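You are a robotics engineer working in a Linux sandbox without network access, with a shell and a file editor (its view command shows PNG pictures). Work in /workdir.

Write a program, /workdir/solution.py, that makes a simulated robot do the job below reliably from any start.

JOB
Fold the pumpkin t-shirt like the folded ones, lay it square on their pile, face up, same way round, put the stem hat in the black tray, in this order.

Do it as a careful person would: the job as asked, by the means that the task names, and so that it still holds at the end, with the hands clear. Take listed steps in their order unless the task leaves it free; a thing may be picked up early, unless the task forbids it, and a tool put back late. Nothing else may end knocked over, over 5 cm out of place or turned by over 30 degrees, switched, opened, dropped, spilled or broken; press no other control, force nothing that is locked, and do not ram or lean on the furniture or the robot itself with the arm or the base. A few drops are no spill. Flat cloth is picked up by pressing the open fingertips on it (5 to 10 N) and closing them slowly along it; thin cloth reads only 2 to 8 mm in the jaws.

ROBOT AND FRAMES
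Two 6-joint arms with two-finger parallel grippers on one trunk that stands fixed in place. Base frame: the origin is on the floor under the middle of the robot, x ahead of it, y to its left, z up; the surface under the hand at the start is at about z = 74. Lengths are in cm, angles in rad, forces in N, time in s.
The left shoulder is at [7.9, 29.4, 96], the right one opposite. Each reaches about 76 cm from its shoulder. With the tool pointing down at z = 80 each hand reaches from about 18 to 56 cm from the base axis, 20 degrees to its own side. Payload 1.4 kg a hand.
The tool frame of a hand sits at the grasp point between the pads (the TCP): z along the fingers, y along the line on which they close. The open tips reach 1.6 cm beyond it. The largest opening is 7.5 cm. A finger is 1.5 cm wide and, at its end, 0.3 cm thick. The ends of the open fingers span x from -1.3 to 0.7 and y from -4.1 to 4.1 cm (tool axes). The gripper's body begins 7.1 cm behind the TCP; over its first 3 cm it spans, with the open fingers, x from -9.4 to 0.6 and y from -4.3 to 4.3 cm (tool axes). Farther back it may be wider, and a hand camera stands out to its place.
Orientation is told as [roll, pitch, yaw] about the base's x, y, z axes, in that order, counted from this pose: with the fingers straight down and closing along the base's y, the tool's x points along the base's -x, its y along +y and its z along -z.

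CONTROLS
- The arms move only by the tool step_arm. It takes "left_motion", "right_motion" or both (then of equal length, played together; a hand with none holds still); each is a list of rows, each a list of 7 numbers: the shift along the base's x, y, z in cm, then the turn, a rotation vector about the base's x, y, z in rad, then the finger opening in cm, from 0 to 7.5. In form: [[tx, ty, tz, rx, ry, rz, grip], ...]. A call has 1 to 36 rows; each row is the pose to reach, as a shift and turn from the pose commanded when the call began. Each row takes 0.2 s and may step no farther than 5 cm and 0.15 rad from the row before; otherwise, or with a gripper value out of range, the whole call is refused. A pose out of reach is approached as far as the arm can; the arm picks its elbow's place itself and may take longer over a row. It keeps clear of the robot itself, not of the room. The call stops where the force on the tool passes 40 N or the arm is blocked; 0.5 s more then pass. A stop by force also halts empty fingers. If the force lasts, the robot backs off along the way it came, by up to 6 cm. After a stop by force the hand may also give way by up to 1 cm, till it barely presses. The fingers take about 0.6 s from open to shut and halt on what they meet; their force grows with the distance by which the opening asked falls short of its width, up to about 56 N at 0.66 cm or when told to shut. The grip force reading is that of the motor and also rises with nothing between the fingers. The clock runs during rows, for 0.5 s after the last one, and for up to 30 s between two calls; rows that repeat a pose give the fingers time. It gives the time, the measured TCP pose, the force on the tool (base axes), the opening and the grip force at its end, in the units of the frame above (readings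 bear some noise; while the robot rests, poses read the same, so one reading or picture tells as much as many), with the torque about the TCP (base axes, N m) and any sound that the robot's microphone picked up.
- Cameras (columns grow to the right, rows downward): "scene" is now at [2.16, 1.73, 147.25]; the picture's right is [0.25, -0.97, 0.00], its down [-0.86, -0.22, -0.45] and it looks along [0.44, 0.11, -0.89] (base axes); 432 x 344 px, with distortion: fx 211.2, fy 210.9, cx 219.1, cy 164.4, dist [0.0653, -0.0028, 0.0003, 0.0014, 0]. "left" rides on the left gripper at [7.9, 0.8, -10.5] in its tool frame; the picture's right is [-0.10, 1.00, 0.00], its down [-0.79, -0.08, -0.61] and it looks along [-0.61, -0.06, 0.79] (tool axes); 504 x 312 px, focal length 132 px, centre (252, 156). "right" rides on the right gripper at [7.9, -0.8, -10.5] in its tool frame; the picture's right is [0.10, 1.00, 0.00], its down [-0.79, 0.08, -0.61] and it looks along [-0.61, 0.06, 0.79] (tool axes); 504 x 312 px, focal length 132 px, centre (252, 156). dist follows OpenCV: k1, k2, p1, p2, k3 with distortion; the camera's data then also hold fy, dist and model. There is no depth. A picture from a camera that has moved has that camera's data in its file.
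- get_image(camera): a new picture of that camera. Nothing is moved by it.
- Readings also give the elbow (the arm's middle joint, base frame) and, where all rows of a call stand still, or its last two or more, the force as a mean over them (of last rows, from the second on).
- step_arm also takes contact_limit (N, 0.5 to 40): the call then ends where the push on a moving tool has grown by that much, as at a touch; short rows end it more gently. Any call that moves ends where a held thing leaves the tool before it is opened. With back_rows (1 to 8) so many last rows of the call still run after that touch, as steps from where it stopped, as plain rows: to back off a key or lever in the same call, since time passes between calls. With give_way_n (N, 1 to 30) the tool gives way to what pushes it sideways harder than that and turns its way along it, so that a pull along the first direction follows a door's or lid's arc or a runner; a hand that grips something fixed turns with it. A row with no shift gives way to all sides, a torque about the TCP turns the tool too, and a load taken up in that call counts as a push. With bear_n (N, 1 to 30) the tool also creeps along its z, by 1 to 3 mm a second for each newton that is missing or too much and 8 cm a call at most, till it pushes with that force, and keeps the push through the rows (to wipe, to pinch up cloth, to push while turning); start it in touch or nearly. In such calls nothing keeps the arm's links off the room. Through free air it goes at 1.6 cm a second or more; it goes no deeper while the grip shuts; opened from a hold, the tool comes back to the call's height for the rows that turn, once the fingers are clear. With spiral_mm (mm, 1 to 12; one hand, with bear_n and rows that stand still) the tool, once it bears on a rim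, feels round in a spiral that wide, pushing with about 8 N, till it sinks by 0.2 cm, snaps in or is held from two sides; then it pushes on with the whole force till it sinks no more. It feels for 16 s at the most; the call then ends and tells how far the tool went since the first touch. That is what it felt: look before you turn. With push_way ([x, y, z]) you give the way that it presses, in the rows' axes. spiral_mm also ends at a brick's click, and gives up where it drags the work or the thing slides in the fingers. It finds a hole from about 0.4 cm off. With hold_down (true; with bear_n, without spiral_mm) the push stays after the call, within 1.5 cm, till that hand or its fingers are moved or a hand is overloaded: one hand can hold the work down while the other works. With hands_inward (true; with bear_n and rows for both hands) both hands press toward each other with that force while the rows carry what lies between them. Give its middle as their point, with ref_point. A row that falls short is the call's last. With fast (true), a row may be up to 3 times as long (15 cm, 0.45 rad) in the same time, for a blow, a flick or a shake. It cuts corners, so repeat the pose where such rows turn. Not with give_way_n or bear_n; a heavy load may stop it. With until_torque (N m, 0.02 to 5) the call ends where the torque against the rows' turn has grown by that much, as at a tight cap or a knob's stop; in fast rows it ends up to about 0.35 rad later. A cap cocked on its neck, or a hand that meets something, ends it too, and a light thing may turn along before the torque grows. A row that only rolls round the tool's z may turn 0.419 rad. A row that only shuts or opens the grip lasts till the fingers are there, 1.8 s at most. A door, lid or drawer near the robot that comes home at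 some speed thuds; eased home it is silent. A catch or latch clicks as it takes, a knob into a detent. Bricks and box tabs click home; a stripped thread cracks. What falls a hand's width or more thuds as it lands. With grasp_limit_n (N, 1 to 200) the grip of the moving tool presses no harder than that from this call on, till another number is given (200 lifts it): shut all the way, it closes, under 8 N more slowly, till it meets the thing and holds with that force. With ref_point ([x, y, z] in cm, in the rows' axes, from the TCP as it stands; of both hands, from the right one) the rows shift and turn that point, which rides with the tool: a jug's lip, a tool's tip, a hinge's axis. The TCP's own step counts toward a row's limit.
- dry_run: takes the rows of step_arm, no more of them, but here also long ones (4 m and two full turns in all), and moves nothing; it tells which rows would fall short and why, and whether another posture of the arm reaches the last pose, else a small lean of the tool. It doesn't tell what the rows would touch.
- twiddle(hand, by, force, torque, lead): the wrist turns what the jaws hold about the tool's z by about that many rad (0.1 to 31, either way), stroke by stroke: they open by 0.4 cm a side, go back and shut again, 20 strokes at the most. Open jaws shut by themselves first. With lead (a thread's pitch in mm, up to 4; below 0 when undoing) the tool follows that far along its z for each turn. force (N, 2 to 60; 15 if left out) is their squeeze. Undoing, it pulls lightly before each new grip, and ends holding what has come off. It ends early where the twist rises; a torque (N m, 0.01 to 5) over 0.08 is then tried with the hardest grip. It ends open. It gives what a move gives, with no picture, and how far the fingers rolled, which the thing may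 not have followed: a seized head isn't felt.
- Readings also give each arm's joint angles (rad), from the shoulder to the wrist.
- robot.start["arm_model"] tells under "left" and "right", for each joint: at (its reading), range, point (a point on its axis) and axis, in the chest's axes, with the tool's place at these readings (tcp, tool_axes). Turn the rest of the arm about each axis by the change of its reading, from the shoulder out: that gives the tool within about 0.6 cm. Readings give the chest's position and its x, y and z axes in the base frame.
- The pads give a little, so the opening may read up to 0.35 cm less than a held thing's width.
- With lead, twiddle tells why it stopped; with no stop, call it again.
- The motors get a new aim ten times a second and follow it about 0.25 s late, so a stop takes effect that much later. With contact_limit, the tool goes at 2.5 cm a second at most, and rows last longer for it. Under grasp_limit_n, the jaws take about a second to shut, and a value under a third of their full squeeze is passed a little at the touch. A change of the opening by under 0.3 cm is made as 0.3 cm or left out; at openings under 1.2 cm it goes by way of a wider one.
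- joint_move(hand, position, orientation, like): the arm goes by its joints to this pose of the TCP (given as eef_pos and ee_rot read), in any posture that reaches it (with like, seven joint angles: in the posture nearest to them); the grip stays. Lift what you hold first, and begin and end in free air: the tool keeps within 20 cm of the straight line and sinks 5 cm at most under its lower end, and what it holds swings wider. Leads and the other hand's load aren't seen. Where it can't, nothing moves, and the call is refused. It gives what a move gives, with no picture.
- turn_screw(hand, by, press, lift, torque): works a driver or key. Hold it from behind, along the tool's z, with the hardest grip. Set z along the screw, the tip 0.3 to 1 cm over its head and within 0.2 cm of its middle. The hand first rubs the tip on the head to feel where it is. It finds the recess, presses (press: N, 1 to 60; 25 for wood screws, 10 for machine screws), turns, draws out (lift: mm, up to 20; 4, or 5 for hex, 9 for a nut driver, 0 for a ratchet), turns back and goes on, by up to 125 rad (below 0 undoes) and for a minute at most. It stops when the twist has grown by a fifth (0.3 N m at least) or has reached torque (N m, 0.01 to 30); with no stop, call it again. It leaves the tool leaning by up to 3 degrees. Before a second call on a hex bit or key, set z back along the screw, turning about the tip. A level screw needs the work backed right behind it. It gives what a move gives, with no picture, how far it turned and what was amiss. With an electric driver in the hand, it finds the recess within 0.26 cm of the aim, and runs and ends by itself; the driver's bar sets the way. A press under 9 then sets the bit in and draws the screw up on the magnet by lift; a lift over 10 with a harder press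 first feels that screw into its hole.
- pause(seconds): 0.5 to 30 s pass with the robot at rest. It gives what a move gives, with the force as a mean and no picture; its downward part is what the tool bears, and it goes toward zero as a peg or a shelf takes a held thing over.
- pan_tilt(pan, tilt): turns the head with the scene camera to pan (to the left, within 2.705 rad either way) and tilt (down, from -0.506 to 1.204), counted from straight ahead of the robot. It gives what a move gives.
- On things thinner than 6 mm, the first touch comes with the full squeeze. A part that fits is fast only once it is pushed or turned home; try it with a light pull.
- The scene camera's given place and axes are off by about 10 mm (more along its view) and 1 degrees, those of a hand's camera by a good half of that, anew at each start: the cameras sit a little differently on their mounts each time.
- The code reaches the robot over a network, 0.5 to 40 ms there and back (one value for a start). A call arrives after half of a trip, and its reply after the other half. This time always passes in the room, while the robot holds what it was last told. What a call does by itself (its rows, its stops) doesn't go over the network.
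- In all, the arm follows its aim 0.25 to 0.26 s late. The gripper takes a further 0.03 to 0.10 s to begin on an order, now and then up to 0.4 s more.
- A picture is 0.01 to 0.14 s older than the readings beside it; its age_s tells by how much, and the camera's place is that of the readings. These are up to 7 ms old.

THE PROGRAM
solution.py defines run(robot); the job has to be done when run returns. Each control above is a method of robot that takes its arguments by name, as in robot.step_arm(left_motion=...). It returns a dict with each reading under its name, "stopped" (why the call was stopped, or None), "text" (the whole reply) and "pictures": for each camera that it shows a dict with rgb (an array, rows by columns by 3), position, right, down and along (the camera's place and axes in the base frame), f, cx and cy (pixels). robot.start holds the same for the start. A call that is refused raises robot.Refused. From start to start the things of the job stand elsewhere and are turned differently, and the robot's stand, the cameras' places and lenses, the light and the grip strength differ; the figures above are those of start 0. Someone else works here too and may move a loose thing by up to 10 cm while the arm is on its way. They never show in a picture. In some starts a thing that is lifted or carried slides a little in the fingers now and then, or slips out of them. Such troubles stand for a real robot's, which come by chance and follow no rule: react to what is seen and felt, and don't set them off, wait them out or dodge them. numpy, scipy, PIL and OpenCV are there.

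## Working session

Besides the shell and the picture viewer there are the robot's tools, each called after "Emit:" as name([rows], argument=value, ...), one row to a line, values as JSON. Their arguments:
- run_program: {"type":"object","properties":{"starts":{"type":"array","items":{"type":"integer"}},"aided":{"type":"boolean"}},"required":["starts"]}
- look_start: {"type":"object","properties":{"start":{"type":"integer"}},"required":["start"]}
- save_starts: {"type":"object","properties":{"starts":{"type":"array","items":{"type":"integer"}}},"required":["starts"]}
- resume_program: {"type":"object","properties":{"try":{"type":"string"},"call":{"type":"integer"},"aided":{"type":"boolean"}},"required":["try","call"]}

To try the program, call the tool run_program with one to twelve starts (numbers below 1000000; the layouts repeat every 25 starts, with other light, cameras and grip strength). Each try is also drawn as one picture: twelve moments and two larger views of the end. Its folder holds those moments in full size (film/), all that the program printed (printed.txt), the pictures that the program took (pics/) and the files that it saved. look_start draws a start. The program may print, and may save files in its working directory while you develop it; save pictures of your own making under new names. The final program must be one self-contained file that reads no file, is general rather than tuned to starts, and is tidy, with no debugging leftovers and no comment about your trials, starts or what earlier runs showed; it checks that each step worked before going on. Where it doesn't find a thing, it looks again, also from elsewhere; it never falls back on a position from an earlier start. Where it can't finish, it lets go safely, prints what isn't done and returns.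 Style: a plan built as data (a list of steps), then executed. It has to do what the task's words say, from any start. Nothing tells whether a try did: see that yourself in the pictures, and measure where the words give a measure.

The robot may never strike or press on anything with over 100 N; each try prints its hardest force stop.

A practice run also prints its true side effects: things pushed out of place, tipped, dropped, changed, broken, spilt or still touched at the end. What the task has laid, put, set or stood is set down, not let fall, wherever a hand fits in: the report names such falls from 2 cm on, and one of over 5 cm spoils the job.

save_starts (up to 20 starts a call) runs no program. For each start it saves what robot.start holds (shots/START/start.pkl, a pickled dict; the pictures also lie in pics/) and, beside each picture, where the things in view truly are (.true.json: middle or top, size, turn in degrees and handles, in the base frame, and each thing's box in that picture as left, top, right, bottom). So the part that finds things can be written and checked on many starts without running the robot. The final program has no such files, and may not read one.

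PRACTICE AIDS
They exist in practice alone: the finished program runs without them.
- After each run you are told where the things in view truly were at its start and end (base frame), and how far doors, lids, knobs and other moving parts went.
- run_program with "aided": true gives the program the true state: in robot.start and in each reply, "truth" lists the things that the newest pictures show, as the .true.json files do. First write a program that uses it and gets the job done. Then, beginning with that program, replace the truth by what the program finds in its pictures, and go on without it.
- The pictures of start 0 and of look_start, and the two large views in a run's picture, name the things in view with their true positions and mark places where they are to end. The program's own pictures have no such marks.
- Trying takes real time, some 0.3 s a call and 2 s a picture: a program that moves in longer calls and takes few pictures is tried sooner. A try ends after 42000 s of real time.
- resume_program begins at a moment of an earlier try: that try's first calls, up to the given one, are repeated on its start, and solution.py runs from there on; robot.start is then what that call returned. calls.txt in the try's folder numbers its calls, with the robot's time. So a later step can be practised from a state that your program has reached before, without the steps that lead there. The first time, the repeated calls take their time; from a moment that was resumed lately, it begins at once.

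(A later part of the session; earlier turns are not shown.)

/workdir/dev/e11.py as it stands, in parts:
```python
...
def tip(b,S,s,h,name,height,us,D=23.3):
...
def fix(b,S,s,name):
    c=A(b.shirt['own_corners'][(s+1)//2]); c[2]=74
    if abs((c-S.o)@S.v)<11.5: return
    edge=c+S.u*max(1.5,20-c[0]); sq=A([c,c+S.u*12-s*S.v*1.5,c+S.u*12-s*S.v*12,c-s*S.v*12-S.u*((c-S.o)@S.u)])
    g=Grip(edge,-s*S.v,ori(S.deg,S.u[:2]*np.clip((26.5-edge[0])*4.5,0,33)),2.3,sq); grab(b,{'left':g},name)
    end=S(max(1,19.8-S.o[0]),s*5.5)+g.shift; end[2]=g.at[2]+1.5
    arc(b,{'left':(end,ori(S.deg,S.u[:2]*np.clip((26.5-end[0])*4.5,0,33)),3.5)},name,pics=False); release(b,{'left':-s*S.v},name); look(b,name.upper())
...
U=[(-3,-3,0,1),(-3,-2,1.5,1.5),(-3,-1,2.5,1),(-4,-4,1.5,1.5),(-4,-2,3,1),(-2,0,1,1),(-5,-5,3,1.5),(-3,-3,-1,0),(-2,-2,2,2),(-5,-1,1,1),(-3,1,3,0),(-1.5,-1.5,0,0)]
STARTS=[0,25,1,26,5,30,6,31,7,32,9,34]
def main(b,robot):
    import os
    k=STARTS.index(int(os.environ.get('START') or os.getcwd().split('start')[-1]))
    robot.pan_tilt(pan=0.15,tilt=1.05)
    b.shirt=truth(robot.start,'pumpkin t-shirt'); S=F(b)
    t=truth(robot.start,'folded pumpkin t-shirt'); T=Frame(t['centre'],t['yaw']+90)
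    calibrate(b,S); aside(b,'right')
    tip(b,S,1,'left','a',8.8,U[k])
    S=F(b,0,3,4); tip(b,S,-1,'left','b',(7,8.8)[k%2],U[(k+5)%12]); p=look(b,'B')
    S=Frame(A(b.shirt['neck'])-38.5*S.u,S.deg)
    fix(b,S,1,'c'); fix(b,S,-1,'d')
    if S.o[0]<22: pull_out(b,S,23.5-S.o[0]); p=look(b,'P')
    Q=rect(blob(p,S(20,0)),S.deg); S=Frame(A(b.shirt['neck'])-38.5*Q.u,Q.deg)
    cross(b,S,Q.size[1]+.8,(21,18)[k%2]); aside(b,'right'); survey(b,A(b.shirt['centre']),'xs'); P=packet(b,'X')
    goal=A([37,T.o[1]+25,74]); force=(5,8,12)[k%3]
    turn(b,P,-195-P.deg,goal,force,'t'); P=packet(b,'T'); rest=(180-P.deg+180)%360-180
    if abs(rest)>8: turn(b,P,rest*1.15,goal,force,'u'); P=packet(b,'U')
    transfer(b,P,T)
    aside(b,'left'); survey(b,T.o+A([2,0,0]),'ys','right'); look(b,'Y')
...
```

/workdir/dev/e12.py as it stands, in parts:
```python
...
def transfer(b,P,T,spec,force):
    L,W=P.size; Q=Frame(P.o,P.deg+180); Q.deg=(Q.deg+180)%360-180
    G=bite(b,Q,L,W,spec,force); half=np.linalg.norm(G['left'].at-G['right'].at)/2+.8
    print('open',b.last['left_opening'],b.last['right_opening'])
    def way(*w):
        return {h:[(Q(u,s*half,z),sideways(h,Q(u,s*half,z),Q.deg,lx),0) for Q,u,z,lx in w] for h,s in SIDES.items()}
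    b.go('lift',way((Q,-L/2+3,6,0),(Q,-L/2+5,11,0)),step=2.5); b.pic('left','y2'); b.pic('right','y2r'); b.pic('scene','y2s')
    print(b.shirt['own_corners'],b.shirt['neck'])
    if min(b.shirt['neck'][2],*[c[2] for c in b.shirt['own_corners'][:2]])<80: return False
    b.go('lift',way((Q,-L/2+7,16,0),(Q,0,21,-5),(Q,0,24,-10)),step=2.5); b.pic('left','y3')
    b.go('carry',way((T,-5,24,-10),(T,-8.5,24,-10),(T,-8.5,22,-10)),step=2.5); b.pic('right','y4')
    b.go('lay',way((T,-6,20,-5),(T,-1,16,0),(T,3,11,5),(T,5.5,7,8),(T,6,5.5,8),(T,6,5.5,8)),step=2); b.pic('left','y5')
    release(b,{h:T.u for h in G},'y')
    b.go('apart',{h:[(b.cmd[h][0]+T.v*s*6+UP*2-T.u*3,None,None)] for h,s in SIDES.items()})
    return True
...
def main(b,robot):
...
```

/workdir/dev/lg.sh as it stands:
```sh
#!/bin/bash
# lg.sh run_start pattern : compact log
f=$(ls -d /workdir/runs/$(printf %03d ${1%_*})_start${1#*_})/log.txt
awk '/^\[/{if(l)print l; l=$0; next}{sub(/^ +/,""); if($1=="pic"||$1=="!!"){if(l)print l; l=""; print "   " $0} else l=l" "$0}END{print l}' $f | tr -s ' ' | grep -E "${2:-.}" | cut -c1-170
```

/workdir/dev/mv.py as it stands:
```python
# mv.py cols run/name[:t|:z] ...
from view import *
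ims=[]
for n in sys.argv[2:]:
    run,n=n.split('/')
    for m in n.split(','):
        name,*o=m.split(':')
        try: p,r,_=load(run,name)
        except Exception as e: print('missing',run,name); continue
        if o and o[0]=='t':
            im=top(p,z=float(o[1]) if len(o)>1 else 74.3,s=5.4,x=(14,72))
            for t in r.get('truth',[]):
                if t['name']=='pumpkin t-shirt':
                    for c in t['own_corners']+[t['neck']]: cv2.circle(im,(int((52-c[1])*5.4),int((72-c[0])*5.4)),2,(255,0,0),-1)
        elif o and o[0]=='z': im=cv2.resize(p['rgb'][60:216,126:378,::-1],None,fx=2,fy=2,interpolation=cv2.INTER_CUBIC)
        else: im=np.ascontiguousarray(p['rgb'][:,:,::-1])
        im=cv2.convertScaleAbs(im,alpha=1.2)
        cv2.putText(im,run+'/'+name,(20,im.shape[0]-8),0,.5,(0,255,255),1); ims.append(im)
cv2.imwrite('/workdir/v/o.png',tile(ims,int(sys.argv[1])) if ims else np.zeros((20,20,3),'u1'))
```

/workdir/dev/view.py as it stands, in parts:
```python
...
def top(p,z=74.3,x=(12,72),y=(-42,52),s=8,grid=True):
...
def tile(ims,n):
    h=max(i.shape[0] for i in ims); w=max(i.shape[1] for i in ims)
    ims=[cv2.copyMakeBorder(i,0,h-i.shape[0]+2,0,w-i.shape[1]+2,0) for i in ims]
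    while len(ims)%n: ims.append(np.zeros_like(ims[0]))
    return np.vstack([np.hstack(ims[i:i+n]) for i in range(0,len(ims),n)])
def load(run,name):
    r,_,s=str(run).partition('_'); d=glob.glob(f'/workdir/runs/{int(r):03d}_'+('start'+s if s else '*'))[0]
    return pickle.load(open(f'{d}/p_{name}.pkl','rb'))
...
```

View /workdir/v/o.png

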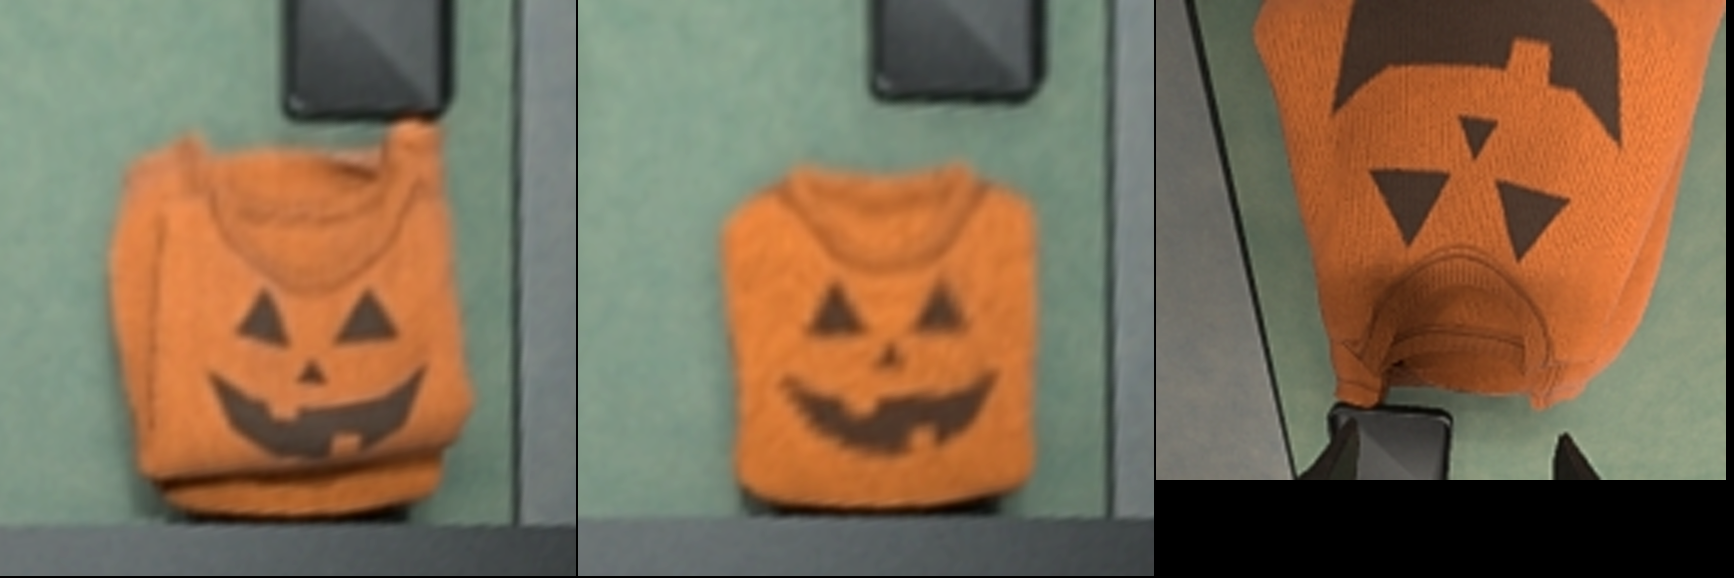

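```bash
cd /workdir/dev; cat > t3.py <<'E'
from view import *
np.set_printoptions(precision=1,suppress=True,linewidth=200)
src=open('e11.py').read(); exec(src[src.index('U=['):src.index('def main')])
def sh(run,nm):
    p,r,l=load(run,nm); t=[t for t in r['truth'] if t['name']=='pumpkin t-shirt'][0]; c=np.array(t['own_corners']+[t['neck']]); return c[:,:2]@[1,1j],c[:,2],l
rows=[]
for k,s in enumerate(STARTS):
    run=f'15_{s}'; c0,_,_=sh(run,'call'); u=(c0[4]-(c0[0]+c0[1])/2); u/=abs(u)
    f=lambda c,o:np.array([((c-o)/u).real+38.5,((c-o)/u).imag]).T
    a,za,_=sh(run,'al3'); bb,zb,_=sh(run,'B'); a1,_,la=sh(run,'al1'); b1,_,lb=sh(run,'bl1'); a2,z2,_=sh(run,'a2'); b2,z3,_=sh(run,'b2')
    rot=np.degrees(np.angle((a[4]-a[0])/(c0[4]-c0[0])))
    rows.append((k,'L',s,U[k],8.8,f(a,a[4])[1],f(a,a[4])[2],f(a,c0[4])[4]-[38.5,0],round(rot,1),la['left_opening'],f(a1,c0[4])[2],f(a2,c0[4])[2],z2[2]))
    m=[1,-1]
    rows.append(((k+5)%12,'R',s,U[(k+5)%12],(7,8.8)[k%2],f(bb,bb[4])[0]*m,f(bb,bb[4])[3]*m,(f(bb,a[4])[4]-[38.5,0])*m,0,lb['left_opening'],f(b1,a[4])[3]*m,f(b2,a[4])[3]*m,z3[3]))
print('k side start U h | hem(u,v) tip(u,v) neckshift rot opening tip@pinch tip@end z')
for r in sorted(rows,key=lambda r:r[:2]): print(*r)
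E
python3 t3.py
```

```text
k side start U h | hem(u,v) tip(u,v) neckshift rot opening tip@pinch tip@end z
0 L 0 (-3, -3, 0, 1) 8.8 [0.4 5.9] [29.5 -4.4] [0.1 1.3] 1.4 0.2 [29.7 20.9] [31.5 -0.2] 77.6
0 R 31 (-3, -3, 0, 1) 8.8 [-0.   7.4] [27.3 -3.6] [0.3 1.6] 0 0.15 [30.6 21.8] [31.6  1. ] 78.8
1 L 25 (-3, -2, 1.5, 1.5) 8.8 [1.1 4.7] [30.8 -5.3] [0.1 1.3] 1.4 0.2 [29.6 20.9] [32.4 -0.2] 78.1
1 R 7 (-3, -2, 1.5, 1.5) 7 [0.7 1.7] [30.9 -5.2] [0.1 1.5] 0 0.36 [29.7 21. ] [31.7 -0.7] 79.0
2 L 1 (-3, -1, 2.5, 1) 8.8 [1.9 3.5] [31.5 -5.2] [-0.1  1.2] 1.6 0.24 [29.7 20.9] [31.2 -0.8] 77.0
2 R 32 (-3, -1, 2.5, 1) 8.8 [0.7 1.5] [30.3 -5. ] [0.2 1.4] 0 0.19 [30.5 21. ] [31.4 -0.1] 76.4
3 L 26 (-4, -4, 1.5, 1.5) 8.8 [1.1 4.9] [30.9 -5.7] [-0.   1.2] 1.6 0.23 [29.4 21.2] [32.1 -0.7] 78.5
3 R 9 (-4, -4, 1.5, 1.5) 7 [0.7 5.8] [30.7 -3.6] [0.1 1.6] 0 0.16 [29.8 21.4] [32.3 -0.5] 77.8
4 L 5 (-4, -2, 3, 1) 8.8 [2.5 2.9] [30.6 -6.8] [0.1 1.6] 1.9 0.22 [29.9 20.5] [32.1 -1.6] 78.1
4 R 34 (-4, -2, 3, 1) 8.8 [1.3 4.1] [31.5 -4.6] [0.1 1.5] 0 0.15 [29.9 20.9] [31.8 -1.1] 77.5
5 L 30 (-2, 0, 1, 1) 8.8 [-0.1  4.2] [29.7 -5.3] [-0.   1.1] 1.4 0.26 [29.9 21.1] [31.9 -0.7] 77.5
5 R 0 (-2, 0, 1, 1) 7 [0.1 5.9] [29.2 -3.9] [0.1 1.1] 0 0.18 [30.6 21.6] [31.2  0.8] 77.9
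6 L 6 (-5, -5, 3, 1.5) 8.8 [1.4 4.5] [30.3 -6. ] [-0.   1.5] 1.8 0.24 [29.7 21.3] [32.  -0.1] 77.0
6 R 25 (-5, -5, 3, 1.5) 8.8 [1.1 3.1] [31.  -0.8] [-0.1  0.4] 0 0.12 [30.5 21.7] [31.3  0.2] 77.7
7 L 31 (-3, -3, -1, 0) 8.8 [-0.5  8.3] [26.6 -6.3] [-0.   1.5] 2.0 0.22 [29.6 21.2] [30.4 -0.3] 77.6
7 R 1 (-3, -3, -1, 0) 7 [-0.4  8. ] [28.3 -4.1] [0.2 1.7] 0 0.18 [30.6 21.6] [30.7  0.5] 78.5
8 L 7 (-2, -2, 2, 2) 8.8 [1.2 4.4] [31.8 -3.9] [0.1 1.2] 1.3 0.2 [29.4 20.9] [32.8 -0.1] 77.8
8 R 26 (-2, -2, 2, 2) 8.8 [0.1 4.7] [29.4 -5.7] [0.1 1.4] 0 0.19 [30.2 21.5] [32.5  0.5] 78.3
9 L 32 (-5, -1, 1, 1) 8.8 [0.6 4.7] [30.  -4.4] [0.  1.3] 1.5 0.19 [29.4 21. ] [31.7 -0.3] 77.9
9 R 5 (-5, -1, 1, 1) 7 [0.4 5.2] [31.  -2.4] [0.  1.2] 0 0.16 [30.3 20.9] [31.5 -0.6] 77.9
10 L 9 (-3, 1, 3, 0) 8.8 [ 5.8 12.3] [30.7 -5.6] [0.  1.4] 1.6 0.35 [29.6 20.7] [30.3 -1.3] 78.0
10 R 30 (-3, 1, 3, 0) 8.8 [ 4.9 13.3] [30.1 -2.7] [0.1 1.6] 0 0.15 [30.3 21. ] [30.1 -0.5] 77.1
11 L 34 (-1.5, -1.5, 0, 0) 8.8 [0.4 6. ] [29.7 -6.1] [0.  1.1] 1.3 0.34 [29.6 20.8] [30.4 -1.4] 78.6
11 R 6 (-1.5, -1.5, 0, 0) 7 [-0.2  8.2] [26.9 -2.1] [0.3 1.6] 0 0.16 [30.6 22.2] [30.1  1.3] 78.9
```

```bash
cd /workdir/dev; for r in 17 19; do ./lg.sh ${r}_0 'pic (T|ylh|yl0|yl1|y2) |aim'; done; python3 mv.py 3 19_0/ylh:z,yl0:z,yl1:z,yrh:z,yr0:z,yr1:z 16_0/x5:z,xl3:z,xr3:z
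```

```text
 pic T [[30.4, 17.0, 74.9], [30.2, 5.2, 76.8], [38.8, 15.1, 75.1], [37.5, 6.8, 74.9]] [29.3, 11.4, 74.2] top 78.2 0.28
 pic ylh [[30.4, 17.0, 74.9], [30.2, 5.2, 76.8], [38.8, 15.1, 75.1], [37.5, 6.8, 74.9]] [29.3, 11.4, 74.2] top 78.2 0.28
 !! aim left [ 0. -1.5 0. ] 0.95
 !! aim right [-0.6 0.8 0. ] 0.92
 pic yl0 [[30.4, 17.1, 74.9], [30.6, 5.1, 76.5], [38.8, 15.1, 74.9], [37.5, 6.9, 74.9]] [29.3, 11.4, 74.2] top 78.1 0.28
 pic yl1 [[33.0, 16.8, 75.9], [31.8, 5.4, 76.7], [38.8, 14.9, 75.1], [38.2, 6.5, 75.1]] [30.6, 10.1, 74.3] top 78.4 0.26
 pic y2 [[31.0, 16.6, 83.0], [34.0, 4.9, 83.8], [34.7, 14.0, 75.1], [36.6, 6.2, 76.9]] [30.1, 8.3, 79.3] top 86.3 0.23
 pic T [[30.4, 17.0, 74.9], [30.2, 5.2, 76.8], [38.8, 15.1, 75.1], [37.5, 6.8, 74.9]] [29.3, 11.4, 74.2] top 78.2 0.28
 pic ylh [[30.4, 17.0, 74.9], [30.2, 5.2, 76.8], [38.8, 15.1, 75.1], [37.5, 6.8, 74.9]] [29.3, 11.4, 74.2] top 78.2 0.28
 !! aim left [-0.8 -2.3 0. ] 0.93
 !! aim right [-0.6 0.8 0. ] 0.92
 pic yl0 [[30.5, 17.2, 74.8], [30.7, 5.2, 76.5], [38.8, 15.1, 75.0], [37.5, 6.9, 74.9]] [29.3, 11.4, 74.2] top 78.1 0.28
 pic yl1 [[33.2, 17.5, 76.0], [31.7, 5.3, 76.7], [39.8, 15.1, 75.0], [38.4, 6.7, 74.9]] [31.4, 10.8, 74.9] top 78.2 0.26
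 pic y2 [[33.9, 17.1, 84.2], [34.0, 5.1, 84.1], [37.7, 15.3, 77.3], [36.8, 6.9, 77.1]] [32.3, 10.3, 83.2] top 85.9 0.21
```

View /workdir/v/o.png

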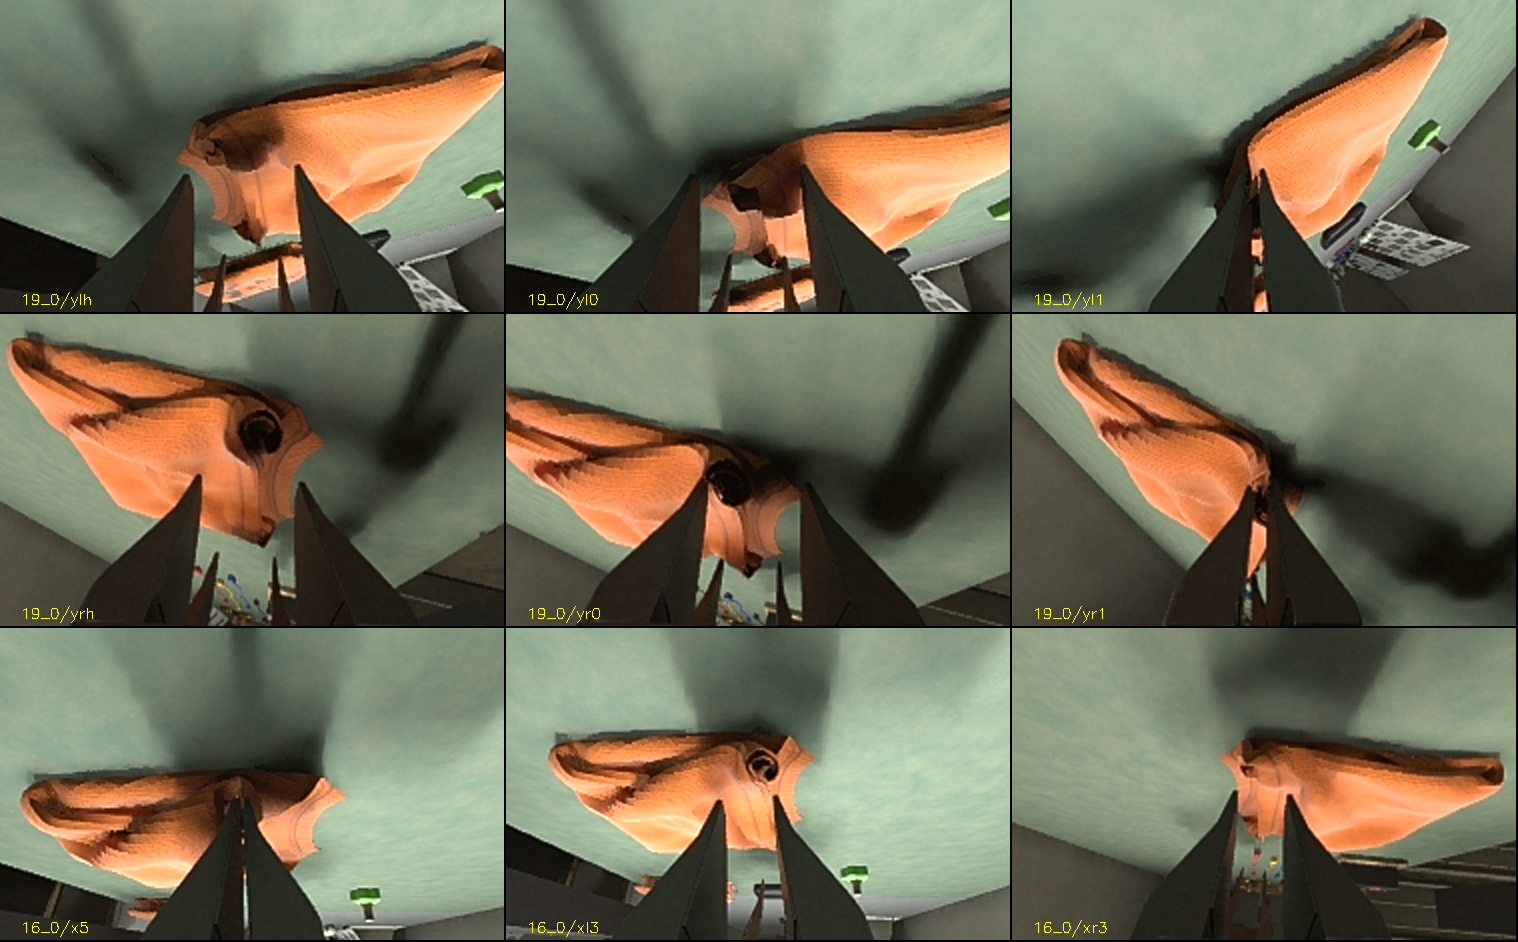

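```bash
cd /workdir/dev
python3 - <<'E'
from view import *
ims=[]
for run in [f'14_{s}' for s in range(12)]+[f'15_{s}' for s in (25,26,30,31,32,34)]:
    p,r,_=load(run,'B'); im=top(p,z=74.8,x=(40,70),y=(-40,10),s=5,grid=False); cv2.putText(im,run,(2,12),0,.45,(0,255,255),1); ims.append(im)
a=tile(ims,6)
ims=[]
for run,n,(c,r_) in (('19_0','y5',(345,140)),('15_7','y5',(400,135)),('15_32','y5',(405,140))):
    p,r,_=load(run,n); ims.append(cv2.resize(p['rgb'][r_-40:r_+40,c-50:c+50,::-1],None,fx=4,fy=4,interpolation=cv2.INTER_CUBIC))
b=tile(ims,3); b=cv2.copyMakeBorder(b,0,0,0,a.shape[1]-b.shape[1],0)
cv2.imwrite('/workdir/v/o.png',np.vstack([a,b]))
print([t for t in r['truth'] if 'hat' in t['name'] or 'tray' in t['name']])
E
```

```text
[{'name': 'stem hat', 'centre': [52.7, -5.8, 76.3], 'size': [4.8, 4.8, 4.6], 'yaw': -72.0, 'tilt': 0, 'foot_top_z': [74.0, 78.6]}, {'name': 'tray', 'top': [47.7, -16.5, 74.4], 'size': [9.4, 9.4], 'yaw': -90.0}, {'name': 'black tray', 'centre': [47.7, -16.5, 74.9], 'size': [10.0, 10.0, 1.8], 'yaw': -90.0, 'tilt': 0, 'foot_top_z': [74.0, 75.8]}]
```

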